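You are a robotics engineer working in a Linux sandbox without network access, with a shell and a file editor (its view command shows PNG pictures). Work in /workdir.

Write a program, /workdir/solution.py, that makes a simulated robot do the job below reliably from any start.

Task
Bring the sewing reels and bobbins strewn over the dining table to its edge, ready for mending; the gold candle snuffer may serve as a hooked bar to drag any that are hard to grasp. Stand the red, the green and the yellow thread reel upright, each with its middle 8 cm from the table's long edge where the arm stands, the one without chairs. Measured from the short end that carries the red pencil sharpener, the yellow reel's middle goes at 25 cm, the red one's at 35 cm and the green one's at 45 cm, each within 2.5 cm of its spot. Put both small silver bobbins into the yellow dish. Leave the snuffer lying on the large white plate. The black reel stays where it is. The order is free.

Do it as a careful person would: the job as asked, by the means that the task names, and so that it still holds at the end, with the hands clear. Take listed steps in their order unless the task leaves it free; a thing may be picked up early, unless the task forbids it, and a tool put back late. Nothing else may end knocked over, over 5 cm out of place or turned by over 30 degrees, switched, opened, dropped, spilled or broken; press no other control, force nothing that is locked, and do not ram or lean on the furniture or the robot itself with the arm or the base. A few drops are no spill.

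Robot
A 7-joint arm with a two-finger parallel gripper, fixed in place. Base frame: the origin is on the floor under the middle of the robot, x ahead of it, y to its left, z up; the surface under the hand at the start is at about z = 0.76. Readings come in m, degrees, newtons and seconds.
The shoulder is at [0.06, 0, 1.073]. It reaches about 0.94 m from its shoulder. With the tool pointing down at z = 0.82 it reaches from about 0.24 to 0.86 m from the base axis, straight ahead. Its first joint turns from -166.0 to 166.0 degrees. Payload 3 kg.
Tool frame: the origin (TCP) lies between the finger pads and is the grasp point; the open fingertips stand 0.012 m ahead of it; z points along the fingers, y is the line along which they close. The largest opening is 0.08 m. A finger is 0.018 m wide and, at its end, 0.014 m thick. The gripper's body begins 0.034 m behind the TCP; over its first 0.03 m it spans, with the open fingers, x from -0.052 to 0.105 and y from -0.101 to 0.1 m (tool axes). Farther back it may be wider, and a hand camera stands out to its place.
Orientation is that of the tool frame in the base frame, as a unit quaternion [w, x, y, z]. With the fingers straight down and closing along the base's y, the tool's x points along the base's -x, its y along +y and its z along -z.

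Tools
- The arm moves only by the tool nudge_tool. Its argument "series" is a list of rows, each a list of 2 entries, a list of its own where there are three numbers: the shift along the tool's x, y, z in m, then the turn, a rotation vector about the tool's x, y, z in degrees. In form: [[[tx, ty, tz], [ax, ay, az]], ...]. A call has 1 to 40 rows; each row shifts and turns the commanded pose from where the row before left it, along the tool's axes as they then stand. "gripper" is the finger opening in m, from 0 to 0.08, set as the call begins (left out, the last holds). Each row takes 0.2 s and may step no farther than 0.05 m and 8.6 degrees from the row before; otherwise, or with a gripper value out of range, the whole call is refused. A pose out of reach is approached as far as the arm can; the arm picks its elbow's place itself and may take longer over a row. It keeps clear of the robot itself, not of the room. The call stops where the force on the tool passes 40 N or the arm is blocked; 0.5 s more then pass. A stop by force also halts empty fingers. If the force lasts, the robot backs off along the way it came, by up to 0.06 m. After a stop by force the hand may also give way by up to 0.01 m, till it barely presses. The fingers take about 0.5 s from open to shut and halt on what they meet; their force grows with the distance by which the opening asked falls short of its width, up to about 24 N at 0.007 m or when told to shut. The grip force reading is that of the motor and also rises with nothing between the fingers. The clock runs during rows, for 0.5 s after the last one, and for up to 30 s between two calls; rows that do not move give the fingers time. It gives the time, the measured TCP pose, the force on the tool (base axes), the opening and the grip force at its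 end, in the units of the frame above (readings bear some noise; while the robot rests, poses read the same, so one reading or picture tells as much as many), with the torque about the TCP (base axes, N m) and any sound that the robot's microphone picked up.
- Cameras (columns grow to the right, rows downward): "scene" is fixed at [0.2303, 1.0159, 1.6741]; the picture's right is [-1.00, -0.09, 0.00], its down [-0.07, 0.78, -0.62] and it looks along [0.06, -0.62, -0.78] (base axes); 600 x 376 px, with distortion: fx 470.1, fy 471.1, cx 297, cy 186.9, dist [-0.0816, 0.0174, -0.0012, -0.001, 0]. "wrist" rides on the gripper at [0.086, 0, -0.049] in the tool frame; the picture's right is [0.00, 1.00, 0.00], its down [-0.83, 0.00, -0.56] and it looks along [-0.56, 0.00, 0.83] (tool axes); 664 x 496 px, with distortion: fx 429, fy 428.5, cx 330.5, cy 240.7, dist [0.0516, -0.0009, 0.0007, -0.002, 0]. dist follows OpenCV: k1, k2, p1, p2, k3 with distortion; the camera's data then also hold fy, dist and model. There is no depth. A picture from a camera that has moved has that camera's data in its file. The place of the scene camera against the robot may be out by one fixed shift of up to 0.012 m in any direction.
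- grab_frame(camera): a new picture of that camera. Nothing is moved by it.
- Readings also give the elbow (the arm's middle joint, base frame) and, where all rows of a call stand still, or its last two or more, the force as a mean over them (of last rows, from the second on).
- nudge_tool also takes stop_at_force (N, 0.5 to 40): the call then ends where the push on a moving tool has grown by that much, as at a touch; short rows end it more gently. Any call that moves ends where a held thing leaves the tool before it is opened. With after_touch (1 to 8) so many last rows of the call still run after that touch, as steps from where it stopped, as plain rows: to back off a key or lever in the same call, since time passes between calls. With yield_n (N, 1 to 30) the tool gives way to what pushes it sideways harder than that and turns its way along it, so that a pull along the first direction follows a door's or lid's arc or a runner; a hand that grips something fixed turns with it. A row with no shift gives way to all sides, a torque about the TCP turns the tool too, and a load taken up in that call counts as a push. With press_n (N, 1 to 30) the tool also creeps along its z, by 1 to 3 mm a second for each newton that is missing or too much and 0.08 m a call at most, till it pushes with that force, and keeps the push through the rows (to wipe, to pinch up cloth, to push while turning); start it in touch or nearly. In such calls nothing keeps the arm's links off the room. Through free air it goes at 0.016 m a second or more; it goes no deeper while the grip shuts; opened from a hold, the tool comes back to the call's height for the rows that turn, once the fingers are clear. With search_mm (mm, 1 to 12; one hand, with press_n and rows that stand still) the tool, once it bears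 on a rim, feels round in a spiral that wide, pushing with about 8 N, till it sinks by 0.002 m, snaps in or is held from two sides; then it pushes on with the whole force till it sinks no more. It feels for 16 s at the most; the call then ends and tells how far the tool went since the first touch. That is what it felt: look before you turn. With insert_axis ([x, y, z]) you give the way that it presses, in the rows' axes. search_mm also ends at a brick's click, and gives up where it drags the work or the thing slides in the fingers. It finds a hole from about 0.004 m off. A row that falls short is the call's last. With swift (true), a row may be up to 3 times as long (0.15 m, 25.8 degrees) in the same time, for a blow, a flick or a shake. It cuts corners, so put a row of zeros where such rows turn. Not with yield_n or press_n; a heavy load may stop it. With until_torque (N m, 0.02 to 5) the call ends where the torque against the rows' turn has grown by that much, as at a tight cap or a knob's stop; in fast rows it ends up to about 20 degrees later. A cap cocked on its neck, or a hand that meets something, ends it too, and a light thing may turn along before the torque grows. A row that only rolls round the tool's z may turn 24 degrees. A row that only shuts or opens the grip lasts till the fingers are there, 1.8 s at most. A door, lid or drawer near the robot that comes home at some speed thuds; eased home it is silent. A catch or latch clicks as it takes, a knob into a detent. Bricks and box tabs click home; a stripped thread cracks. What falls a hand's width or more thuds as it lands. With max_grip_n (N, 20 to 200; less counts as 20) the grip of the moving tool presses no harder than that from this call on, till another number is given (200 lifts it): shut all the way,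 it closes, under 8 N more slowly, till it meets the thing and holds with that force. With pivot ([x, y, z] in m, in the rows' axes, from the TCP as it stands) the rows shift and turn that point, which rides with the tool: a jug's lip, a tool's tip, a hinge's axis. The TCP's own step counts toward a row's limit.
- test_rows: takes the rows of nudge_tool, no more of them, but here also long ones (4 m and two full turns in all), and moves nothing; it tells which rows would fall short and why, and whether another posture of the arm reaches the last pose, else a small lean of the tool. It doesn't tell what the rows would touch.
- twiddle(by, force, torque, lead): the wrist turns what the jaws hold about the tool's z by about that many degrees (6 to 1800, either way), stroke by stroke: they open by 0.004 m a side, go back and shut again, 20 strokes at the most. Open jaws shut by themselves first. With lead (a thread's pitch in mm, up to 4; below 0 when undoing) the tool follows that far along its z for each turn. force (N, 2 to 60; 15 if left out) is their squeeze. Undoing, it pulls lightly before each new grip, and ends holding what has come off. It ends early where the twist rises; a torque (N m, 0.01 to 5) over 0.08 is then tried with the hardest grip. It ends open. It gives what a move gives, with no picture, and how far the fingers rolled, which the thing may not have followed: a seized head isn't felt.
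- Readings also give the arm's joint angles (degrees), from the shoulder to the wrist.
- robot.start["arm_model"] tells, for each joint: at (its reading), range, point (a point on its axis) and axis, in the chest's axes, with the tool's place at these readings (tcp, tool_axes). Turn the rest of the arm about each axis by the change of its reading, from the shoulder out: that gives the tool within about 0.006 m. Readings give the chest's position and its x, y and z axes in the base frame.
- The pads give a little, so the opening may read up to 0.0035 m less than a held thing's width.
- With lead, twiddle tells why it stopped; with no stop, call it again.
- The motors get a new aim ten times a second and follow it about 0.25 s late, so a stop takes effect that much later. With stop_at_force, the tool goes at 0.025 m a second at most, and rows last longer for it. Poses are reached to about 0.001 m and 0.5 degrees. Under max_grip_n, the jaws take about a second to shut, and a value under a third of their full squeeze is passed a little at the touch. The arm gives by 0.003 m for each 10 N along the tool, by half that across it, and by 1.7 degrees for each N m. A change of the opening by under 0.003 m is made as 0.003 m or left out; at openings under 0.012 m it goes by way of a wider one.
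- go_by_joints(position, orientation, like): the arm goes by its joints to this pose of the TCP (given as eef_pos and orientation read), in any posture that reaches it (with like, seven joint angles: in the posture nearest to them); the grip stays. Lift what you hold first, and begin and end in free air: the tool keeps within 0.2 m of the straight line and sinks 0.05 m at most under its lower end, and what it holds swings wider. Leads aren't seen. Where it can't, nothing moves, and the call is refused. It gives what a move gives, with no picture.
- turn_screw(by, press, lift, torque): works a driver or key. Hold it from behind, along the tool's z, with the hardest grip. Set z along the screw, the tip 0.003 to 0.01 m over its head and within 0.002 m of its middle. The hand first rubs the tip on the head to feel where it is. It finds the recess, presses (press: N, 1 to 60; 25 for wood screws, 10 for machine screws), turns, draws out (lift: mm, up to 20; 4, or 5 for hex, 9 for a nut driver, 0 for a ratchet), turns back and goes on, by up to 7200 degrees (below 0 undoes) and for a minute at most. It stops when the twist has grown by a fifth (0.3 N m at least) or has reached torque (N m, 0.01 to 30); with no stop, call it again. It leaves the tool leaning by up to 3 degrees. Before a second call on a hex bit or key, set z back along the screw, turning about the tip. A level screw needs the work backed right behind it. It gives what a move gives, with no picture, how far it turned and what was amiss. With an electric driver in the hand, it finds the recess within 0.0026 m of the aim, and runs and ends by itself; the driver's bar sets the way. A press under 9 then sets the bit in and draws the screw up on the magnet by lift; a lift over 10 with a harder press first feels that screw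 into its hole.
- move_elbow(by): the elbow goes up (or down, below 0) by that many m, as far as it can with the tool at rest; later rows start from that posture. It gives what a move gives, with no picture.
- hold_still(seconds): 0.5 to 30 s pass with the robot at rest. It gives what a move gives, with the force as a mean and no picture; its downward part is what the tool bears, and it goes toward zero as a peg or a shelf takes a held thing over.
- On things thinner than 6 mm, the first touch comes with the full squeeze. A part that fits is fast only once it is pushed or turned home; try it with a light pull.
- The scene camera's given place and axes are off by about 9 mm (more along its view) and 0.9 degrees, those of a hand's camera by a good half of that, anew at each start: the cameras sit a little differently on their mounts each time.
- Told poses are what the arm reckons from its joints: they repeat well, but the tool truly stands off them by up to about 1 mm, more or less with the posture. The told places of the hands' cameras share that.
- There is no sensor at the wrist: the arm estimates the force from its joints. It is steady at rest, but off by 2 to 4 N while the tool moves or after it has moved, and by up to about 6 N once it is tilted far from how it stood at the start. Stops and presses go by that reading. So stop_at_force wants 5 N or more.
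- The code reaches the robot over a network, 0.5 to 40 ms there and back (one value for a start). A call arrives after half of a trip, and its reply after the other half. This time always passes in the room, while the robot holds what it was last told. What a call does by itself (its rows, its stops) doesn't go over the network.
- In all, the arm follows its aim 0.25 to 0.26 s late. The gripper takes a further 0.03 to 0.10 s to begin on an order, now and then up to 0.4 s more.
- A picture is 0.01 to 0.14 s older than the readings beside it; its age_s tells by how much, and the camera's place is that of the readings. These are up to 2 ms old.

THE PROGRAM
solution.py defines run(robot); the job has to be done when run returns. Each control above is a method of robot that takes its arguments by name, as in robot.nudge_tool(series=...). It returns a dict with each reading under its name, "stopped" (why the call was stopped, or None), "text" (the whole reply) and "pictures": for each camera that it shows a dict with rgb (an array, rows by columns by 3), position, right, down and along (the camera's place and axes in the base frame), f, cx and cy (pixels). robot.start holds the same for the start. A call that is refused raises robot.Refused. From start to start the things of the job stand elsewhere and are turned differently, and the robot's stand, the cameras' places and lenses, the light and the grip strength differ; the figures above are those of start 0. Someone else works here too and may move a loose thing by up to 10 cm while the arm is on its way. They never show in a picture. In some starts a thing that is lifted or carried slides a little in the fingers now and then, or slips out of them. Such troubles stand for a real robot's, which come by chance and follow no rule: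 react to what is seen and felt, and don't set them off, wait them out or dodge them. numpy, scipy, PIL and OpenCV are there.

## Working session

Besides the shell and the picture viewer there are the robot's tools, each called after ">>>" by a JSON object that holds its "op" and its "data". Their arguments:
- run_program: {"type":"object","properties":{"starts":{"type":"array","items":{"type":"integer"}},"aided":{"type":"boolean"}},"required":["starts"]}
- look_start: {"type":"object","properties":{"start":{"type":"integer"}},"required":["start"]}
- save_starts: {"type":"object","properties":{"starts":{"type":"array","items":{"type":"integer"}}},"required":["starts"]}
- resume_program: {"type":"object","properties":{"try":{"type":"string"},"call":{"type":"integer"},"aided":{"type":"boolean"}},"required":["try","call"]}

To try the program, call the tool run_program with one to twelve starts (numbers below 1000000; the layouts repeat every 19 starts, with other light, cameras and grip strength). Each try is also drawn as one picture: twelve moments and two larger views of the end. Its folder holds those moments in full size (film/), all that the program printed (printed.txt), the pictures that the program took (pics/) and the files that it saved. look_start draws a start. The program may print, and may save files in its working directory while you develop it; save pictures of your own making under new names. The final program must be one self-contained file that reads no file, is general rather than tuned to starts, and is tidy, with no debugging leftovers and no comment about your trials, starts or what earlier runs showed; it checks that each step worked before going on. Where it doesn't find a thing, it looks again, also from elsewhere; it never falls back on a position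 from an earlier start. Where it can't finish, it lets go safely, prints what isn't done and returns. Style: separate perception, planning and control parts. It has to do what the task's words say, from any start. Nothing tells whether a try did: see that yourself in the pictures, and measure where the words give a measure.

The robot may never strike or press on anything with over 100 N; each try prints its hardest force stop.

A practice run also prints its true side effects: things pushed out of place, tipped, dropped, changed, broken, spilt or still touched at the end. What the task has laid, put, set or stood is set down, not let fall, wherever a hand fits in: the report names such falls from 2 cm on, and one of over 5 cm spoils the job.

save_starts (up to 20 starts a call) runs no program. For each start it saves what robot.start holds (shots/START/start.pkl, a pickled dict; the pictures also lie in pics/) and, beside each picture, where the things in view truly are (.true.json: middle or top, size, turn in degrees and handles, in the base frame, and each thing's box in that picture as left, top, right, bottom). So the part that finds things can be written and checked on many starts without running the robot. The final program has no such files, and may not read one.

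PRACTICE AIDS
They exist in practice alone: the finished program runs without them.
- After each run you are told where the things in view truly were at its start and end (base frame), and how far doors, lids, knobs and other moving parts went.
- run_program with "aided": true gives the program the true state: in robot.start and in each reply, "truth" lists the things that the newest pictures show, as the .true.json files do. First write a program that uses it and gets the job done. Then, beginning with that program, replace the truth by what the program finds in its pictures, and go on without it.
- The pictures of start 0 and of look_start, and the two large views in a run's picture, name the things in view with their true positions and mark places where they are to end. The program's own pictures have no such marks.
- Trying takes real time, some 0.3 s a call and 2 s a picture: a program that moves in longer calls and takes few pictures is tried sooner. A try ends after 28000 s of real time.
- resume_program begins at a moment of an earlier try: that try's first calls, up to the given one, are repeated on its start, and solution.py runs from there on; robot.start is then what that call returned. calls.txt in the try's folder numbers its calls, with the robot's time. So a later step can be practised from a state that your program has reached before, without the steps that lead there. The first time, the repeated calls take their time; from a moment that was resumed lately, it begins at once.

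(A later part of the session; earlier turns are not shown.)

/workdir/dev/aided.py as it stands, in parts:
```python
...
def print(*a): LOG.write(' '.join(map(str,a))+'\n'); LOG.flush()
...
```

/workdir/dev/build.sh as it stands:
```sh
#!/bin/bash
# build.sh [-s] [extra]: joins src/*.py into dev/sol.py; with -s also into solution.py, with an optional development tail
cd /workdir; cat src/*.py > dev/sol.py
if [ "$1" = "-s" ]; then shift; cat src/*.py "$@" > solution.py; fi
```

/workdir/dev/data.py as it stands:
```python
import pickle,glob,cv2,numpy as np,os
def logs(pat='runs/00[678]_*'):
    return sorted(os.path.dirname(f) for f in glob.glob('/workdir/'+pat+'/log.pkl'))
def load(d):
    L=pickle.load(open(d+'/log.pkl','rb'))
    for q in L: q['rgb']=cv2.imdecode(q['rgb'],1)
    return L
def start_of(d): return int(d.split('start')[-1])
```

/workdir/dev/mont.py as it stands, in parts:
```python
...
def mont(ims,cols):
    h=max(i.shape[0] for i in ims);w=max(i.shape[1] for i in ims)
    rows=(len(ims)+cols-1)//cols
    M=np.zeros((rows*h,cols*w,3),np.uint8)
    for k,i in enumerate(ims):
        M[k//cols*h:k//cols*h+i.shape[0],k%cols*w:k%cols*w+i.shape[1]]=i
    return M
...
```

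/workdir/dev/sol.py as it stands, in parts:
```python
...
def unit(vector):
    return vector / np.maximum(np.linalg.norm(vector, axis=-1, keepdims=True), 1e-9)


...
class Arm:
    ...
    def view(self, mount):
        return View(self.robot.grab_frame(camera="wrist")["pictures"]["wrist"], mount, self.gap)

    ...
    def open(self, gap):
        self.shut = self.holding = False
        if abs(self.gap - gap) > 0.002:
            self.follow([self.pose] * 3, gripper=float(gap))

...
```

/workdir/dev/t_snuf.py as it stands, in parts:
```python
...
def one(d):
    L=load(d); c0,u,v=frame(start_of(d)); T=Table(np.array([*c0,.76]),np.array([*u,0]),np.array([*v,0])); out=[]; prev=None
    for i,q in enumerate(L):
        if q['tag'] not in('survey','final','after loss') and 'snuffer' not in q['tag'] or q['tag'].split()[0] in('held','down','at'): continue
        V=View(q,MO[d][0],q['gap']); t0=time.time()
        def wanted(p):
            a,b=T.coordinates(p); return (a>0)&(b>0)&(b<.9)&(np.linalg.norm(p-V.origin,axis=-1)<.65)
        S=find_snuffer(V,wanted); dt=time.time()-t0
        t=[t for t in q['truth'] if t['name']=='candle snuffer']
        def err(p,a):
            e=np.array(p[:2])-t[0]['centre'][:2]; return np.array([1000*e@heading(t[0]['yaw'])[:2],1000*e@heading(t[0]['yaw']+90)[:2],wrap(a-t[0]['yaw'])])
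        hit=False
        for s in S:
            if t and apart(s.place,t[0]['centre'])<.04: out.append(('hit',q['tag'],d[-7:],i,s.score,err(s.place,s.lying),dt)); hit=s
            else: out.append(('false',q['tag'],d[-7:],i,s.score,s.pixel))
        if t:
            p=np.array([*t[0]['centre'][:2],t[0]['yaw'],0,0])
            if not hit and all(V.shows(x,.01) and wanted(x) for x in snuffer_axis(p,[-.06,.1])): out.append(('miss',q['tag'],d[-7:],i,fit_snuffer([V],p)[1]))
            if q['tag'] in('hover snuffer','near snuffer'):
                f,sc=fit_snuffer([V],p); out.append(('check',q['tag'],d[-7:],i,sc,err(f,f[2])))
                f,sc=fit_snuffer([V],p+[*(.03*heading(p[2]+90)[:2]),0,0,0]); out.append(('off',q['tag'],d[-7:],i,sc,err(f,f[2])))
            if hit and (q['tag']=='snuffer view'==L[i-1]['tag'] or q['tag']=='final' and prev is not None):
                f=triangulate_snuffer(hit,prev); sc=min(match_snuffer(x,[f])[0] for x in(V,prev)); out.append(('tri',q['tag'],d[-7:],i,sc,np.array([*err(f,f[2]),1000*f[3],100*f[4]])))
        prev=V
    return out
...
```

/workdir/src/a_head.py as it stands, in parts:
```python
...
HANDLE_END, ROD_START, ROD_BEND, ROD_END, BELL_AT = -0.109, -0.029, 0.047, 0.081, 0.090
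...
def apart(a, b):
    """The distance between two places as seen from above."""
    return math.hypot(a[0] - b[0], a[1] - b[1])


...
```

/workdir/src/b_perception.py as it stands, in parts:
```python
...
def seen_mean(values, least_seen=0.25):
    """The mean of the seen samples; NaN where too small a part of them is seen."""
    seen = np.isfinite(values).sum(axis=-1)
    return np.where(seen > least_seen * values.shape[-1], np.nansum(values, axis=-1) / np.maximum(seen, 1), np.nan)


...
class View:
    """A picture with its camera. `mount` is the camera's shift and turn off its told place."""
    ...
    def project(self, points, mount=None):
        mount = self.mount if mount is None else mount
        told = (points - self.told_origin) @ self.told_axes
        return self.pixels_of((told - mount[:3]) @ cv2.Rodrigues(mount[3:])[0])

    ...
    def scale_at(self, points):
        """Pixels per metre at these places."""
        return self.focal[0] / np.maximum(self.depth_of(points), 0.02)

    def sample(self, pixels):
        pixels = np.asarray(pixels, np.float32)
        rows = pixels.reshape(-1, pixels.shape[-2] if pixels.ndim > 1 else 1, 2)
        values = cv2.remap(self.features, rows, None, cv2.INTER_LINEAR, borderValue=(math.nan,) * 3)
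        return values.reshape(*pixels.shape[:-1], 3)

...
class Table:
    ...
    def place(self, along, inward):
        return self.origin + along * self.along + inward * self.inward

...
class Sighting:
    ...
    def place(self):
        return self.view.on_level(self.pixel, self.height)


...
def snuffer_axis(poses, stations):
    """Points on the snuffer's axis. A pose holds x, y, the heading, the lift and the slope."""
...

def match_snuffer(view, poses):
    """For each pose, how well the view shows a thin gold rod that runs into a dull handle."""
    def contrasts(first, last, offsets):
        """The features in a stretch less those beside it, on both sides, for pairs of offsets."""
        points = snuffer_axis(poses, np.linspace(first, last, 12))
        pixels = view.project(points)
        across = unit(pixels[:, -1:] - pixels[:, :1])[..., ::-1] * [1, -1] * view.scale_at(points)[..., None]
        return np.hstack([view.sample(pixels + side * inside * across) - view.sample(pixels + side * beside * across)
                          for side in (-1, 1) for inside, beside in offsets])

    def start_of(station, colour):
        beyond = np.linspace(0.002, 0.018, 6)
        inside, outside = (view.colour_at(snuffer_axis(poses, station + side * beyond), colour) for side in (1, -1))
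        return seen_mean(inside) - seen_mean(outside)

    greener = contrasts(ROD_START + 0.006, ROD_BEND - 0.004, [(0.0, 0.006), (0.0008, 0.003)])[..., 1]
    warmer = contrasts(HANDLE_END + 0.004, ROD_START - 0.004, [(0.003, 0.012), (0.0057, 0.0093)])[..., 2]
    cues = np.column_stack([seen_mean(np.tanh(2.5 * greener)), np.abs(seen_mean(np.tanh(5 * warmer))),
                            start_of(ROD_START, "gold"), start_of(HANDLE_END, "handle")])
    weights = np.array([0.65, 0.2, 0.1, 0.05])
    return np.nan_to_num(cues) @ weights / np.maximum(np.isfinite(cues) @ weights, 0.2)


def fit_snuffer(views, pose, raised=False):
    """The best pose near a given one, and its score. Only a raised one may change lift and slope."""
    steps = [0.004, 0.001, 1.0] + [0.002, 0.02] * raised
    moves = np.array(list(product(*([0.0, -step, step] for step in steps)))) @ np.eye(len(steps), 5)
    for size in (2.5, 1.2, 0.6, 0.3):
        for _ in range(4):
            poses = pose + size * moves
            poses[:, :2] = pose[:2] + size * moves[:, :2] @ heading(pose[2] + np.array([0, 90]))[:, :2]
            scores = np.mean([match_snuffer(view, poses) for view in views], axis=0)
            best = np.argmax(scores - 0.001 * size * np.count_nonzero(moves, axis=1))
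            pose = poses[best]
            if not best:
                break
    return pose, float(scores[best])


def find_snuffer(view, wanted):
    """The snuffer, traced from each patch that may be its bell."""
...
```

```bash
cd /workdir && cat runs/009_start19/dbg.txt | cut -c1-260 | sed -n 1,200p; ls runs/009_start19
```

```text
  35.5    calibrate_mount [ 0.001 -0.002  0.008  0.007  0.003 -0.006] 0.4s
  35.5 pic 0 do dish[0.326 0.381]/1.0(0.99) bobbin[0.335 0.534]/0.9(0.92) red[0.485 0.322]/0.9(0.88) yellow[0.503 0.412]/0.9(0.88) green[0.415 0.449]/0.8(0.85) snuffer[0.558 0.588]@223/0.6(0.62)
  35.5 pic 1 do dish[0.327 0.383]/2.0(0.99) bobbin[0.334 0.534]/1.8(0.93) plate[0.117 0.615]/1.0(0.99)
  35.5 pic 2 do plate[0.117 0.615]/2.0(0.99)
  35.5 pic 3 do 
  35.5 pic 4 do snuffer[0.562 0.589]@223/1.4(0.79)
  35.5 pic 5 do dish[0.331 0.381]/2.5(0.96) red[0.485 0.322]/1.7(0.83) yellow[0.503 0.412]/1.7(0.84) bobbin[0.712 0.119]/0.9(0.94)
  35.5 pic 6 do 
  35.5 pic 7 do bobbin[0.712 0.119]/1.9(0.96)
  35.5 pic 8 do red[0.486 0.321]/2.5(0.77) yellow[0.503 0.412]/2.5(0.79) bobbin[0.712 0.118]/2.5(0.94)
  35.5 pic 9 do dish[0.329 0.384]/2.5(1.00) bobbin[0.335 0.534]/2.5(0.95) red[0.484 0.322]/2.5(0.78) yellow[0.503 0.411]/2.5(0.78) green[0.414 0.448]/1.6(0.79)
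  35.5 pic 10 do bobbin[0.335 0.534]/2.5(0.95) plate[0.118 0.615]/2.5(0.90)
  35.5 pic 11 do dish[0.325 0.385]/2.5(0.99) bobbin[0.335 0.534]/2.5(0.94) red[0.485 0.322]/2.5(0.73) yellow[0.503 0.411]/2.5(0.83) green[0.415 0.448]/2.5(0.82) snuffer[0.559 0.588]@222/2.2(0.74)
  35.5 pic 12 do 
  68.0 pic 13 inspect dish[0.327 0.383]/2.5(1.00) bobbin[0.336 0.534]/2.5(0.90) red[0.485 0.322]/2.5(0.72) green[0.415 0.448]/2.5(0.84)
  68.0    dish_contents 0 [0. 0. 0.] 0.0s
  70.2 pic 14 inspect bobbin[0.335 0.535]/2.5(0.94) green[0.415 0.449]/2.5(0.83)
  70.2    plan_spool_grasp Grasp(Pose([0.333 0.531 0.776] yaw63 tw0 p0 r0 st0.517) gap0.047 s0.000) 0.0s
  74.9 pic 15 hover bobbin[0.335 0.534]/2.5(0.93) snuffer[0.561 0.589]@223/2.5(0.80)
  76.8 pic 16 take bobbin[0.336 0.535]/2.5(0.92)
  79.3       nudge_tool  z0.7762 goal0.7765 gap 0.047 j3 1.2
  80.6       nudge_tool  z0.7763 goal0.7765 gap 0.019 j3 1.1
  80.6    plan_dish_drop Pose([0.331 0.389 0.796] yaw55 tw0 p0 r0 st0.392) 0.0s
  80.6    plan_carry path7 z0.841 mid[0.332 0.46  0.841] 0.0s
  84.1 pic 17 bring_over dish[0.326 0.382]/2.5(1.00)
  86.9       nudge_tool  z0.7965 goal0.7965 gap 0.019 j3 -1.7
  93.4 pic 18 inspect dish[0.327 0.383]/2.5(1.00) red[0.484 0.322]/2.5(0.76) green[0.415 0.449]/2.5(0.85)
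  93.4    dish_contents 1 [0.006 0.008 0.   ] 0.0s
  97.0 pic 19 inspect bobbin[0.713 0.118]/2.5(0.94)
  97.0    plan_spool_grasp Grasp(Pose([0.717 0.119 0.776] yaw10 tw0 p0 r0 st0.586) gap0.047 s0.000) 0.0s
 102.1 pic 20 hover bobbin[0.713 0.118]/2.5(0.95)
 103.7 pic 21 take bobbin[0.713 0.118]/2.5(0.92)
 106.3       nudge_tool  z0.7758 goal0.7765 gap 0.0468 j3 0.0
 107.6       nudge_tool  z0.7760 goal0.7765 gap 0.0192 j3 0.0
 107.6    plan_dish_drop Pose([0.323 0.377 0.796] yaw55 tw0 p0 r0 st0.377) 0.0s
 107.6    plan_carry path20 z0.841 mid[0.51  0.254 0.841] 0.1s
 114.2 pic 22 bring_over dish[0.326 0.381]/2.5(0.98)
 116.9       nudge_tool  z0.7963 goal0.7965 gap 0.0188 j3 14.9
 124.6 pic 23 inspect dish[0.327 0.382]/2.5(0.99) red[0.484 0.322]/2.5(0.76) green[0.415 0.449]/2.5(0.84)
 124.6    dish_contents 2 [-0.002 -0.001  0.   ] 0.0s
 127.7 pic 24 inspect red[0.485 0.322]/2.5(0.86) yellow[0.503 0.412]/2.5(0.87) green[0.415 0.449]/2.5(0.82) snuffer[0.564 0.593]@223/2.5(0.70)
 127.7    plan_spool_grasp Grasp(Pose([0.503 0.412 0.788] yaw43 tw0 p0 r0 st0.523) gap0.052 s0.000) 0.0s
 132.2 pic 25 hover yellow[0.504 0.412]/2.5(0.83) green[0.416 0.449]/2.5(0.81)
 134.2 pic 26 take yellow[0.504 0.412]/2.5(0.83)
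 137.1       nudge_tool  z0.7873 goal0.7880 gap 0.052 j3 1.1
 138.4       nudge_tool  z0.7873 goal0.7880 gap 0.0228 j3 1.1
 138.4    plan_reel_stand Pose([0.653 0.164 0.788] yaw15 tw0 p0 r0 st0.533) 0.1s
 138.4    plan_carry path13 z0.816 mid[0.579 0.288 0.816] 0.0s
 145.0       nudge_tool touch z0.7872 goal0.7800 gap 0.0228 j3 -7.0
 152.6 pic 27 inspect yellow[0.652 0.164]/1.9(0.87)
 154.4 pic 28 inspect dish[0.327 0.381]/2.5(0.99) red[0.485 0.322]/2.5(0.86) green[0.415 0.449]/2.5(0.79)
 154.4    plan_spool_grasp Grasp(Pose([0.485 0.322 0.788] yaw37 tw0 p0 r0 st0.452) gap0.052 s0.000) 0.0s
 158.7 pic 29 hover red[0.485 0.322]/2.5(0.85)
 160.4 pic 30 take red[0.486 0.323]/2.5(0.77)
 163.1       nudge_tool  z0.7881 goal0.7880 gap 0.0518 j3 1.8
 164.4       nudge_tool  z0.7881 goal0.7880 gap 0.023 j3 1.8
 164.4    plan_reel_stand Pose([0.575 0.226 0.788] yaw24 tw0 p0 r0 st0.480) 0.1s
 164.4    plan_carry path7 z0.816 mid[0.53  0.274 0.816] 0.0s
 169.7       nudge_tool touch z0.7879 goal0.7800 gap 0.023 j3 -2.8
 175.5 pic 31 inspect yellow[0.652 0.163]/2.5(0.82) red[0.573 0.225]/1.9(0.86)
 177.9 pic 32 inspect dish[0.327 0.382]/2.5(0.99) green[0.416 0.449]/2.5(0.83) snuffer[0.561 0.589]@223/2.5(0.58)
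 177.9    plan_spool_grasp Grasp(Pose([0.416 0.449 0.788] yaw52 tw0 p0 r0 st0.490) gap0.052 s0.000) 0.0s
 182.8 pic 33 hover green[0.415 0.449]/2.5(0.82) snuffer[0.564 0.592]@223/2.5(0.71)
 184.9 pic 34 take green[0.416 0.449]/2.5(0.80)
 187.7       nudge_tool  z0.7877 goal0.7880 gap 0.052 j3 1.5
 189.0       nudge_tool  z0.7878 goal0.7880 gap 0.0228 j3 1.5
 189.0    plan_reel_stand Pose([0.496 0.288 0.788] yaw33 tw0 p0 r0 st0.441) 0.1s
 189.0    plan_carry path9 z0.816 mid[0.456 0.368 0.816] 0.0s
 194.7       nudge_tool touch z0.7875 goal0.7800 gap 0.0228 j3 -3.9
 200.6 pic 35 inspect yellow[0.652 0.163]/2.5(0.73) red[0.574 0.225]/2.5(0.83) green[0.496 0.288]/1.9(0.88)
 203.4 pic 36 inspect yellow[0.652 0.164]/2.5(0.87) red[0.574 0.225]/2.5(0.88)
 206.0 pic 37 inspect yellow[0.652 0.164]/2.5(0.83) red[0.573 0.225]/2.5(0.88) green[0.496 0.288]/2.5(0.86)
 207.9 pic 38 inspect yellow[0.652 0.163]/2.5(0.76) red[0.573 0.225]/2.5(0.84) green[0.496 0.288]/2.5(0.88)
 210.9       go_by_joints  z0.9986 goal0.9989 gap 0.08 j3 25.9
 210.9 pic 39 inspect plate[0.117 0.615]/2.5(0.99)
 214.2 pic 40 inspect snuffer[0.561 0.59 ]@223/2.5(0.84)
 218.9 pic 41 inspect snuffer[0.561 0.589]@222/2.5(0.81)
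 218.9    triangulate_snuffer [  0.561   0.589 222.6     0.      0.   ] 0.1s
 218.9    plan_snuffer_grasp Grasp(Pose([0.589 0.615 0.776] yaw403 tw-7 p-15 r0 st0.682) gap0.031 s-0.040) 0.4s
 224.1 pic 42 hover 
 224.1    shows_snuffer_at True 0.0s
 226.6 pic 43 take 
 226.6    shows_snuffer_at True 0.0s
 229.8       nudge_tool  z0.7761 goal0.7759 gap 0.0316 j3 0.2
 231.1       nudge_tool  z0.7762 goal0.7759 gap 0.0148 j3 0.2
 231.1    plan_snuffer_rest Pose([0.128 0.676 0.794] yaw80 tw-4 p-18 r0 st0.541) 0.0s
 231.1    plan_carry path20 z0.833 mid[0.346 0.647 0.833] 0.1s
 237.3 pic 44 bring_over plate[0.12  0.618]/2.5(0.98)
 240.7       nudge_tool touch z0.7948 goal0.7836 gap 0.0148 j3 4.5
 247.3 pic 45 inspect plate[0.117 0.615]/2.5(0.96) snuffer[0.12 0.62]@260/0.6(0.61)
 249.9 pic 46 inspect plate[0.118 0.615]/2.5(0.96) snuffer[0.115 0.634]@262/1.3(0.67)
 253.1 pic 47 inspect plate[0.117 0.615]/2.5(0.97) snuffer[0.129 0.629]@260/2.0(0.74)
 253.1    triangulate_snuffer [  0.12    0.618 -99.956   0.017   0.028] 0.1s
 253.1    plan_snuffer_grasp Grasp(Pose([0.127 0.658 0.79 ] yaw80 tw-4 p0 r0 st0.578) gap0.031 s-0.040) 0.4s
 258.6 pic 48 hover plate[0.118 0.616]/2.5(0.93)
 258.6    shows_snuffer_at True 0.0s
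 260.8 pic 49 take 
 260.8    shows_snuffer_at True 0.0s
 263.7       nudge_tool  z0.7903 goal0.7903 gap 0.0312 j3 0.3
 265.0       nudge_tool  z0.7901 goal0.7903 gap 0.0026 j3 0.3
 265.0 TROUBLE the fingers did not close on it [0.1276, 0.6579, 0.7901] [83.8, 42.3, 0.3, 100.2, -0.7, 37.4, 4.7] 0.0026 ['do', 'pursue', 'lay_snuffer', 'pick_snuffer', 'take', 'grip']
 271.3 pic 50 pursue plate[0.117 0.615]/2.5(0.96) snuffer[0.118 0.607]@259/0.7(0.69)
 273.2 pic 51 inspect plate[0.117 0.615]/2.5(0.97) snuffer[0.119 0.614]@260/1.3(0.62)
 275.5 pic 52 inspect plate[0.118 0.615]/2.5(0.96) snuffer[0.114 0.629]@259/2.0(0.70)
 278.6 pic 53 inspect plate[0.117 0.615]/2.5(0.97) snuffer[0.128 0.616]@262/2.5(0.71)
 278.6    triangulate_snuffer [   0.12     0.613 -100.075    0.018    0.05 ] 0.1s
 278.6    plan_snuffer_grasp Grasp(Pose([0.118 0.603 0.792] yaw80 tw-5 p0 r0 st0.523) gap0.019 s0.010) 0.5s
 284.3 pic 54 hover plate[0.118 0.615]/2.5(0.93) snuffer[0.125 0.642]@261/2.5(0.78)
 284.3    shows_snuffer_at False 0.0s
 288.9 pic 55 inspect plate[0.117 0.615]/2.5(0.97) snuffer[0.119 0.611]@260/2.5(0.62)
 291.2 pic 56 inspect plate[0.118 0.615]/2.5(0.96) snuffer[0.115 0.631]@259/2.5(0.71)
 294.4 pic 57 inspect plate[0.118 0.615]/2.5(0.97) snuffer[0.131 0.633]@258/2.5(0.68)
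 294.4    triangulate_snuffer [  0.12    0.614 -99.844   0.018   0.05 ] 0.1s
 294.4    plan_snuffer_grasp Grasp(Pose([0.118 0.604 0.792] yaw80 tw-4 p0 r0 st0.524) gap0.019 s0.010) 0.3s
 299.6 pic 58 hover plate[0.118 0.614]/2.5(0.91) snuffer[0.128 0.658]@260/2.5(0.88)
 299.6    shows_snuffer_at False 0.0s
 303.8 pic 59 inspect plate[0.117 0.615]/2.5(0.97) snuffer[0.119 0.612]@260/0.6(0.61)
 306.1 pic 60 inspect plate[0.118 0.615]/2.5(0.91) snuffer[0.115 0.629]@259/2.4(0.74)
 309.9 pic 61 inspect plate[0.117 0.615]/2.5(0.96) snuffer[0.129 0.625]@261/2.5(0.74)
 309.9    triangulate_snuffer [  0.12    0.613 -99.663   0.018   0.052] 0.1s
 309.9    plan_snuffer_grasp Grasp(Pose([0.118 0.603 0.793] yaw80 tw-4 p0 r0 st0.523) gap0.019 s0.010) 0.4s
 315.5 pic 62 hover plate[0.118 0.615]/2.5(0.93) snuffer[0.123 0.635]@261/2.5(0.79)
 315.5    shows_snuffer_at False 0.0s
 319.8 pic 63 inspect plate[0.118 0.615]/2.5(0.97) snuffer[0.12  0.619]@260/2.5(0.59)
 322.0 pic 64 inspect plate[0.118 0.615]/2.5(0.96) snuffer[0.113 0.625]@259/2.5(0.70)
 325.3 pic 65 inspect plate[0.117 0.615]/2.5(0.96) snuffer[0.129 0.626]@261/2.5(0.74)
 325.3    triangulate_snuffer [  0.12    0.614 -99.974   0.018   0.046] 0.1s
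 325.3    plan_snuffer_grasp Grasp(Pose([0.118 0.604 0.792] yaw80 tw-4 p0 r0 st0.524) gap0.019 s0.010) 0.4s
 330.8 pic 66 hover plate[0.118 0.615]/2.5(0.96) snuffer[0.124 0.634]@261/2.5(0.80)
 330.8    shows_snuffer_at False 0.0s
 335.2 pic 67 inspect plate[0.117 0.615]/2.5(0.97) snuffer[0.119 0.614]@260/2.5(0.63)
 337.4 pic 68 inspect plate[0.118 0.615]/2.5(0.96) snuffer[0.116 0.634]@260/2.5(0.71)
 340.6 pic 69 inspect plate[0.118 0.615]/2.5(0.96) snuffer[0.131 0.634]@258/2.5(0.68)
 340.6    triangulate_snuffer [   0.123    0.628 -101.054    0.018   -0.034] 0.1s
 344.1 pic 70 inspect dish[0.327 0.382]/2.5(0.99)
 344.1    dish_contents 2 [-0.002 -0.001  0.   ] 0.0s
 346.8 pic 71 inspect yellow[0.652 0.164]/2.5(0.87) red[0.574 0.225]/2.5(0.86)
 349.3 pic 72 inspect yellow[0.652 0.164]/2.5(0.83) red[0.573 0.225]/2.5(0.86) green[0.496 0.288]/2.5(0.86)
 351.3 pic 73 inspect yellow[0.652 0.163]/2.5(0.75) red[0.574 0.225]/2.5(0.82) green[0.496 0.288]/2.5(0.87)
 354.3       go_by_joints  z0.9985 goal0.9989 gap 0.0796 j3 26.8
 354.3 pic 74 inspect plate[0.118 0.615]/2.5(0.97) snuffer[0.12  0.615]@260/2.5(0.58)
 357.2 pic 75 inspect plate[0.118 0.615]/2.5(0.96) snuffer[0.115 0.63 ]@260/2.5(0.71)
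 360.3 pic 76 inspect plate[0.117 0.615]/2.5(0.96) snuffer[0.128 0.615]@262/2.5(0.72)
 360.3    triangulate_snuffer [  0.12    0.613 -99.798   0.018   0.044] 0.1s
 360.3    plan_snuffer_grasp Grasp(Pose([0.118 0.603 0.792] yaw80 tw-4 p0 r0 st0.523) gap0.019 s0.010) 0.4s
 365.8 pic 77 hover plate[0.118 0.615]/2.5(0.91) snuffer[0.125 0.646]@261/2.5(0.78)
 365.8    shows_snuffer_at False 0.0s
 370.3 pic 78 inspect plate[0.117 0.615]/2.5(0.97) snuffer[0.119 0.612]@260/2.5(0.62)
 372.4 pic 79 inspect plate[0.118 0.615]/2.5(0.96) snuffer[0.114 0.626]@259/2.5(0.70)
 375.6 pic 80 inspect plate[0.118 0.615]/2.5(0.96) snuffer[0.129 0.623]@261/2.5(0.72)
 375.6    triangulate_snuffer [  0.12    0.611 -99.983   0.018   0.052] 0.1s
 375.6    plan_snuffer_grasp Grasp(Pose([0.118 0.602 0.793] yaw80 tw-4 p0 r0 st0.521) gap0.019 s0.010) 0.4s
 381.0 pic 81 hover plate[0.118 0.615]/2.5(0.96) snuffer[0.125 0.645]@261/2.5(0.78)
 381.0    shows_snuffer_at False 0.0s
 385.3 pic 82 inspect plate[0.117 0.615]/2.5(0.97) snuffer[0.12  0.618]@259/2.5(0.57)
 387.4 pic 83 inspect plate[0.117 0.615]/2.5(0.96) snuffer[0.116 0.635]@260/2.5(0.70)
 390.6 pic 84 inspect plate[0.117 0.615]/2.5(0.97) snuffer[0.13 0.63]@261/2.5(0.73)
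 390.6    triangulate_snuffer [  0.121   0.619 -99.96    0.017   0.028] 0.1s
 390.6    plan_snuffer_grasp Grasp(Pose([0.128 0.658 0.79 ] yaw80 tw-4 p0 r0 st0.578) gap0.031 s-0.040) 0.4s
 396.2 pic 85 hover plate[0.118 0.616]/2.5(0.94)
 396.2    shows_snuffer_at True 0.0s
 398.5 pic 86 take 
 398.5    shows_snuffer_at True 0.0s
 401.5       nudge_tool  z0.7902 goal0.7903 gap 0.0312 j3 -0.4
 402.8       nudge_tool  z0.7902 goal0.7903 gap 0.0026 j3 -0.4
 402.8 TROUBLE the fingers did not close on it [0.1272, 0.6579, 0.7902] [84.6, 42.3, -0.4, 100.0, 0.4, 37.8, 3.9] 0.0026 ['do', 'pursue', 'lay_snuffer', 'pick_snuffer', 'take', 'grip']
 409.1 pic 87 pursue plate[0.117 0.615]/2.5(0.97) snuffer[0.117 0.608]@259/0.7(0.69)
 411.0 pic 88 inspect plate[0.117 0.615]/2.5(0.97) snuffer[0.119 0.612]@259/1.3(0.58)
 413.1 pic 89 inspect plate[0.118 0.615]/2.5(0.96) snuffer[0.115 0.633]@259/2.0(0.69)
 416.1 pic 90 inspect plate[0.117 0.615]/2.5(0.96) snuffer[0.128 0.617]@261/2.5(0.73)
 416.1    triangulate_snuffer [  0.12    0.614 -99.681   0.018   0.046] 0.1s
 416.1    plan_snuffer_grasp Grasp(Pose([0.118 0.604 0.792] yaw80 tw-4 p0 r0 st0.523) gap0.019 s0.010) 0.3s
 421.6 pic 91 hover plate[0.118 0.615]/2.5(0.93) snuffer[0.123 0.636]@261/2.5(0.79)
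 421.6    shows_snuffer_at False 0.0s
 426.0 pic 92 inspect plate[0.117 0.615]/2.5(0.97) snuffer[0.118 0.609]@259/2.5(0.62)
 428.2 pic 93 inspect plate[0.118 0.615]/2.5(0.97) snuffer[0.114 0.627]@259/2.5(0.69)
 431.4 pic 94 inspect plate[0.117 0.615]/2.5(0.97) snuffer[0.129 0.624]@261/2.5(0.73)
 431.4    triangulate_snuffer [   0.119    0.613 -100.13     0.017    0.044] 0.1s
 431.4    plan_snuffer_grasp Grasp(Pose([0.113 0.579 0.793] yaw80 tw-5 p0 r0 st0.498) gap0.019 s0.035) 0.3s
 436.8 pic 95 hover plate[0.117 0.615]/2.5(0.94) snuffer[0.125 0.644]@261/2.5(0.75)
 436.8    shows_snuffer_at True 0.0s
 438.4 pic 96 take plate[0.118 0.615]/2.5(0.94) snuffer[0.122 0.622]@259/2.5(0.90)
 438.4    shows_snuffer_at True 0.0s
 441.4       nudge_tool  z0.7925 goal0.7927 gap 0.0192 j3 2.8
 442.7       nudge_tool  z0.7926 goal0.7927 gap 0.0028 j3 2.8
 442.7    plan_snuffer_rest Pose([0.116 0.604 0.787] yaw80 tw-5 p-6 r0 st0.505) 0.0s
 442.7    plan_carry path3 z0.827 mid[0.115 0.592 0.827] 0.0s
 444.9 pic 97 bring_over 
 448.0       nudge_tool touch z0.7891 goal0.7772 gap 0.0032 j3 1.4
 454.3 pic 98 inspect plate[0.117 0.615]/2.5(0.98) snuffer[0.119 0.632]@260/0.5(0.50)
 456.7 pic 99 inspect plate[0.117 0.615]/2.5(0.94)
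 459.2 pic 100 find plate[0.117 0.615]/2.5(0.98) snuffer[0.12  0.636]@260/0.6(0.56)
 462.6 pic 101 inspect plate[0.118 0.615]/2.5(0.90) snuffer[0.115 0.663]@262/1.2(0.66)
 467.1 pic 102 inspect plate[0.118 0.615]/2.5(0.96) snuffer[0.127 0.634]@261/1.9(0.68)
 467.1    triangulate_snuffer [  0.118   0.619 -99.57    0.015   0.058] 0.1s
 467.1    plan_snuffer_grasp Grasp(Pose([0.108 0.557 0.793] yaw80 tw-5 p0 r0 st0.476) gap0.019 s0.063) 0.3s
 472.8 pic 103 hover plate[0.118 0.615]/2.5(0.97) snuffer[0.123 0.644]@259/2.5(0.78)
 472.8    shows_snuffer_at True 0.0s
 474.7 pic 104 take plate[0.118 0.615]/2.5(0.96)
 474.7    shows_snuffer_at False 0.0s
calls.txt
dbg.txt
film
film.png
log.pkl
pics
printed.txt
solution.py
state.pkl
```

```bash
cd /workdir && cat dev/mont.py; cat > dev/t_sn2.py <<'EOF'
import sys; sys.path.insert(0,'/workdir/dev')
from data import *; from sol import *
np.set_printoptions(suppress=True,precision=3,linewidth=200)
d='/workdir/runs/009_start19'; L=load(d); S=pickle.load(open(d+'/state.pkl','rb'))
ims=[]
for i in (46,47,54,49):
    q=L[i]; V=View(q,S['mount'],q['gap']); im=q['rgb'].copy()
    for pose,col in (([0.12,0.618,-99.956,0.017,0.028],(255,0,0)),([0.124,0.640,-100,0.0154,-0.061],(0,255,0))):
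        for s in (HANDLE_END,ROD_START,0,ROD_BEND,ROD_END,BELL_AT):
            p=V.project(snuffer_axis(pose,[s])[0]); cv2.circle(im,tuple(p.astype(int).tolist()),2,col,-1)
    ims.append(im)
cv2.imwrite('/tmp/a.png',np.vstack([np.hstack(ims[:2]),np.hstack(ims[2:])])[...,::-1])
EOF
python3 dev/t_sn2.py
```

```text
import pickle,numpy as np,cv2,json
def mont(ims,cols):
    h=max(i.shape[0] for i in ims);w=max(i.shape[1] for i in ims)
    rows=(len(ims)+cols-1)//cols
    M=np.zeros((rows*h,cols*w,3),np.uint8)
    for k,i in enumerate(ims):
        M[k//cols*h:k//cols*h+i.shape[0],k%cols*w:k%cols*w+i.shape[1]]=i
    return M
if __name__=='__main__':
  for cam in ['scene','wrist']:
    ims=[]
    for s in range(19):
        d=pickle.load(open(f'shots/{s}/start.pkl','rb'))
        im=d['pictures'][cam]['rgb'][:,:,::-1].copy()
        cv2.putText(im,str(s),(5,25),0,0.9,(0,255,255),2)
        ims.append(im)
        if cam=='scene': print(s,d['eef_pos'],d['orientation'],d['pictures'][cam]['position'],im.shape,d['pictures'][cam]['f'],d['pictures']['wrist']['rgb'].shape,d['pictures']['wrist']['f'],d['pictures']['wrist']['position']-d['eef_pos'],d['pictures']['wrist']['along'],d['arm_model']['point'][0],d['chest position'])
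    for k in range(0,19,9 if cam=='scene' else 6):
        cv2.imwrite(f'dev/{cam}_{k}.png',mont(ims[k:k+(9 if cam=='scene' else 6)],3))
```

View /tmp/a.png

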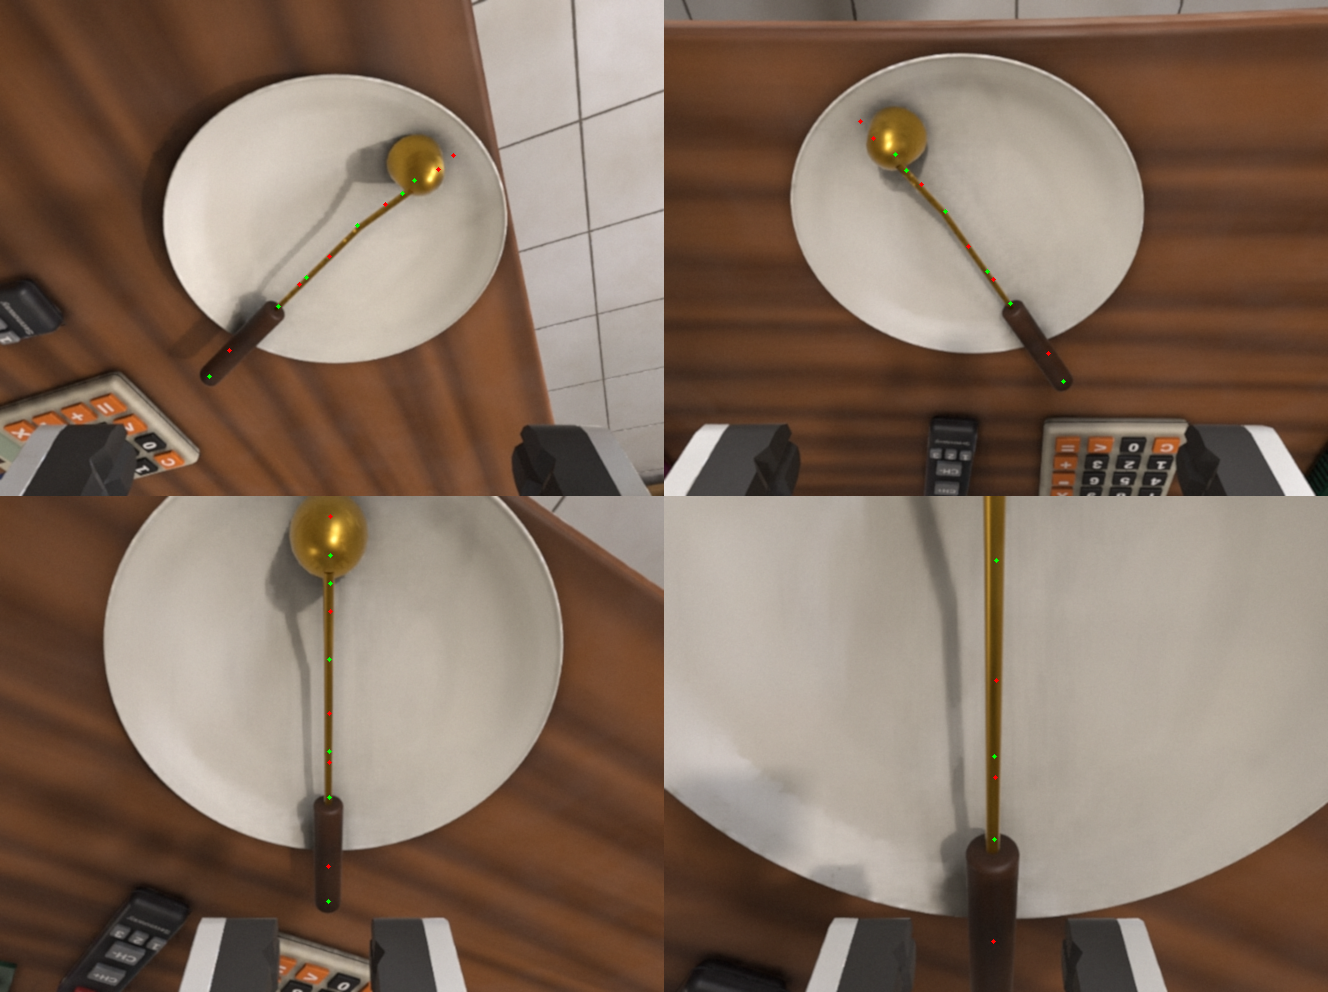

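```bash
cd /workdir && ls /tmp/mount.pkl && cp dev/sol.py dev/sol_old.py && python3 - <<'EOF'
import re
p='src/b_perception.py'; s=open(p).read()
a=s.index('def match_snuffer'); b=s.index('def fit_snuffer')
s=s[:a]+'''def match_snuffer(view, poses):
    """For each pose, how well the view shows a thin gold rod that runs into a dull handle."""
    def contrast(first, last, offsets, feature, gain):
        """Along a stretch, by how much a feature exceeds that on both sides, for pairs of offsets."""
        points = snuffer_axis(poses, np.linspace(first, last, 10))
        pixels = view.project(points)
        across = unit(pixels[:, -1:] - pixels[:, :1])[..., ::-1] * [1, -1] * view.scale_at(points)[..., None]
        steps = np.array([view.sample(pixels + side * inside * across) - view.sample(pixels + side * beside * across)
                          for side in (-1, 1) for inside, beside in offsets])
        return np.tanh(gain * steps[..., feature]).mean(axis=0)

    def rod(first, last):
        return seen_mean(contrast(first, last, [(0.0, 0.006), (0.0008, 0.003)], 1, 2.5))

    def handle(first, last):
        return seen_mean(np.abs(contrast(first, last, [(0.003, 0.012), (0.0057, 0.0093)], 2, 5.0)))

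    cues = np.column_stack([rod(ROD_START + 0.006, ROD_BEND - 0.004), handle(HANDLE_END + 0.004, ROD_START - 0.004),
                            rod(ROD_START + 0.001, ROD_START + 0.025) - rod(ROD_START - 0.025, ROD_START - 0.001)])
    weights = np.array([0.55, 0.2, 0.25])
    return np.nan_to_num(cues) @ weights / np.maximum(np.isfinite(cues) @ weights, 0.2)


'''+s[b:]
open(p,'w').write(s)
EOF
dev/build.sh
sed -i "s/f=triangulate_snuffer(hit,prev); sc=/f=triangulate_snuffer(hit,prev)\n                if f is None: out.append(('miss','tri'+q['tag'],d[-7:],i,0)); prev=V; continue\n                sc=/" dev/t_snuf.py
sed 's/from sol import/from sol_old import/' dev/t_snuf.py > dev/t_snuf_old.py
time python3 dev/t_snuf_old.py; time python3 dev/t_snuf.py
```

```text
/tmp/mount.pkl
('check', 'hover snuffer') 19 score [0.72 0.87 0.96] err [[-27.6, -2.4, 7.6], [-0.3, 0.3, 1.7], [-1.5, 0.0, 0.6]]
('check', 'near snuffer') 19 score [0.62 0.86 0.97] err [[-11.2, -0.0, 18.4], [-2.5, 0.4, 1.9], [-1.2, 0.0, 5.3]]
('false', 'final') 1 [('start14', 53, 0.83)]
('false', 'hover snuffer') 2 [('start16', 45, 0.58), ('start35', 45, 0.5)]
('false', 'near snuffer') 1 [('start17', 46, 0.58)]
('hit', 'after loss') 1 score [0.71 0.71 0.71] err [[3.9, 3.9, 3.9], [0.5, 0.5, 0.5], [-0.1, -0.1, -0.1]]
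('hit', 'final') 3 score [0.66 0.78 0.8 ] err [[-2.2, 10.5, 14.9], [-7.0, 5.0, 5.8], [-1.2, -0.6, 2.2]]
('hit', 'hover snuffer') 12 score [0.72 0.84 0.88] err [[-5.4, -0.3, 10.7], [-0.5, 0.3, 1.2], [-1.1, -0.3, 0.2]]
('hit', 'near snuffer') 7 score [0.56 0.8  0.91] err [[-26.5, 7.6, 26.1], [-12.1, -0.2, 0.6], [-0.9, 0.0, 5.4]]
('hit', 'placed snuffer') 18 score [0.51 0.73 0.81] err [[-17.7, 11.6, 25.4], [-13.1, -0.5, 12.9], [-1.2, 0.2, 1.7]]
('hit', 'snuffer view') 38 score [0.73 0.83 0.88] err [[-5.3, -1.0, 4.6], [-1.4, 0.2, 2.0], [-1.9, -0.0, 1.7]]
('hit', 'survey') 38 score [0.48 0.65 0.8 ] err [[-6.9, -0.6, 17.5], [-3.5, 0.0, 2.8], [-2.4, -0.2, 2.4]]
('miss', 'near snuffer') 1 [('start17', 46, 0.73)]
('off', 'hover snuffer') 19 score [0.03 0.08 0.21] err [[-25.2, -0.1, 25.2], [18.8, 27.5, 34.5], [-7.5, 0.9, 10.0]]
('off', 'near snuffer') 19 score [0.   0.1  0.49] err [[-32.2, 10.0, 28.3], [17.5, 30.0, 40.8], [-4.7, 0.0, 8.1]]
('tri', 'final') 3 score [0.63 0.74 0.8 ] err [[-0.3, 3.8, 5.9], [0.2, 0.7, 0.8], [-0.6, -0.1, 0.2], [16.0, 16.0, 18.0], [-6.6, -4.4, 1.2]]
('tri', 'snuffer view') 19 score [0.72 0.82 0.86] err [[-2.7, -0.3, 4.1], [-0.7, 0.3, 1.5], [-0.6, -0.1, 0.9], [0.0, 0.0, 0.0], [0.0, 0.0, 0.0]]
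[0.06 0.2 ]
('check', 'hover snuffer') 19 score [0.71 0.87 0.96] err [[-30.0, -1.2, 7.6], [-0.3, 0.3, 2.5], [-1.5, 0.0, 0.6]]
('check', 'near snuffer') 19 score [0.   0.88 0.97] err [[-10.0, 4.8, 29.2], [-0.7, 0.6, 1.9], [-1.2, 0.0, 1.2]]
('false', 'hover snuffer') 2 [('start16', 45, 0.5), ('start35', 45, 0.57)]
('false', 'near snuffer') 1 [('start17', 46, 0.57)]
('false', 'survey') 3 [('start12', 4, 0.48), ('_start6', 9, 0.67), ('_start6', 9, 0.82)]
('hit', 'after loss') 1 score [0.69 0.69 0.69] err [[3.5, 3.5, 3.5], [0.5, 0.5, 0.5], [-0.1, -0.1, -0.1]]
('hit', 'final') 3 score [0.8  0.81 0.83] err [[-20.5, 11.7, 13.7], [-6.8, 5.1, 5.8], [-0.9, -0.6, 1.4]]
('hit', 'hover snuffer') 12 score [0.71 0.86 0.88] err [[-5.6, 2.0, 7.4], [-0.2, 0.1, 0.8], [-1.7, -0.2, 0.3]]
('hit', 'near snuffer') 6 score [0.45 0.86 0.92] err [[-24.5, 10.0, 26.1], [-12.1, -0.2, 0.6], [-0.6, -0.2, 4.7]]
('hit', 'placed snuffer') 18 score [0.62 0.78 0.84] err [[-19.2, 0.6, 28.0], [-13.5, -0.2, 13.3], [-2.3, -0.2, 2.9]]
('hit', 'snuffer view') 38 score [0.72 0.84 0.87] err [[-4.1, -0.6, 3.3], [-1.6, 0.3, 2.1], [-1.0, 0.1, 1.3]]
('hit', 'survey') 38 score [0.51 0.63 0.82] err [[-5.7, -2.0, 7.2], [-3.5, 0.2, 3.4], [-2.5, 0.0, 3.9]]
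('miss', 'near snuffer') 1 [('start17', 46, 0.74)]
('off', 'hover snuffer') 19 score [0.03 0.05 0.2 ] err [[-13.5, -0.0, 20.0], [23.1, 28.7, 33.1], [-7.7, -1.2, 5.0]]
('off', 'near snuffer') 19 score [0.   0.11 0.58] err [[-10.0, 2.4, 27.4], [18.0, 30.0, 42.2], [-12.3, 0.0, 7.4]]
('tri', 'final') 3 score [0.69 0.8  0.84] err [[0.2, 1.4, 2.9], [-0.3, 0.1, 0.9], [-0.9, -0.6, -0.4], [18.0, 18.0, 18.0], [-7.4, 0.0, 1.2]]
('tri', 'snuffer view') 19 score [0.67 0.81 0.85] err [[-3.9, -0.6, 3.3], [-0.7, 0.3, 1.5], [-0.6, 0.0, 0.9], [0.0, 0.0, 0.0], [0.0, 0.0, 0.0]]
[0.07 0.25]
real	0m20.296s
user	0m30.553s
sys	0m2.482s

real	0m23.191s
user	0m32.306s
sys	0m2.607s
```

```bash
cd /workdir && cat > dev/t_sn3.py <<'EOF'
import sys,time; sys.path.insert(0,'/workdir/dev')
from data import *; from truth import frame; from sol import *; from mont import mont
np.set_printoptions(suppress=True,precision=3,linewidth=200)
MO=pickle.load(open('/tmp/mount.pkl','rb'))
ims=[]
def draw(im,V,pose,col):
    for s in (HANDLE_END,ROD_START,0,ROD_BEND,ROD_END,BELL_AT):
        p=V.project(snuffer_axis(pose,[s])[0]); cv2.circle(im,tuple(p.astype(int).tolist()),3,col,-1)
for d in logs():
    L=load(d); s0=start_of(d)
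    for i,q in enumerate(L):
        show=(s0,i) in [(12,4),(6,9)]
        if not(show or q['tag'] in('hover snuffer','near snuffer')): continue
        V=View(q,MO[d][0],q['gap']); im=q['rgb'].copy()
        t=[t for t in q['truth'] if t['name']=='candle snuffer']
        if show:
            for s in find_snuffer(V,lambda p:True): draw(im,V,[*s.place[:2],s.lying,0,0],(255,0,0))
        elif t:
            p=np.array([*t[0]['centre'][:2],t[0]['yaw'],0,0]); f,sc=fit_snuffer([V],p)
            if sc<.6 or apart(f,p)>.02:
                show=True; draw(im,V,p,(0,255,0)); draw(im,V,f,(255,0,0)); print(s0,i,q['tag'],sc,apart(f,p))
        if show: cv2.putText(im,f'{s0} {i}',(5,25),0,0.9,(0,255,255),2); ims.append(cv2.resize(im,None,fx=.7,fy=.7))
cv2.imwrite('/tmp/a.png',mont(ims,3)[...,::-1])
EOF
python3 dev/t_sn3.py
```

```text
16 45 hover snuffer 0.9552919069925944 0.030103986446980688
1 49 near snuffer 0.9336262808905709 0.029198399245922997
10 46 near snuffer 0.0 0.0
```

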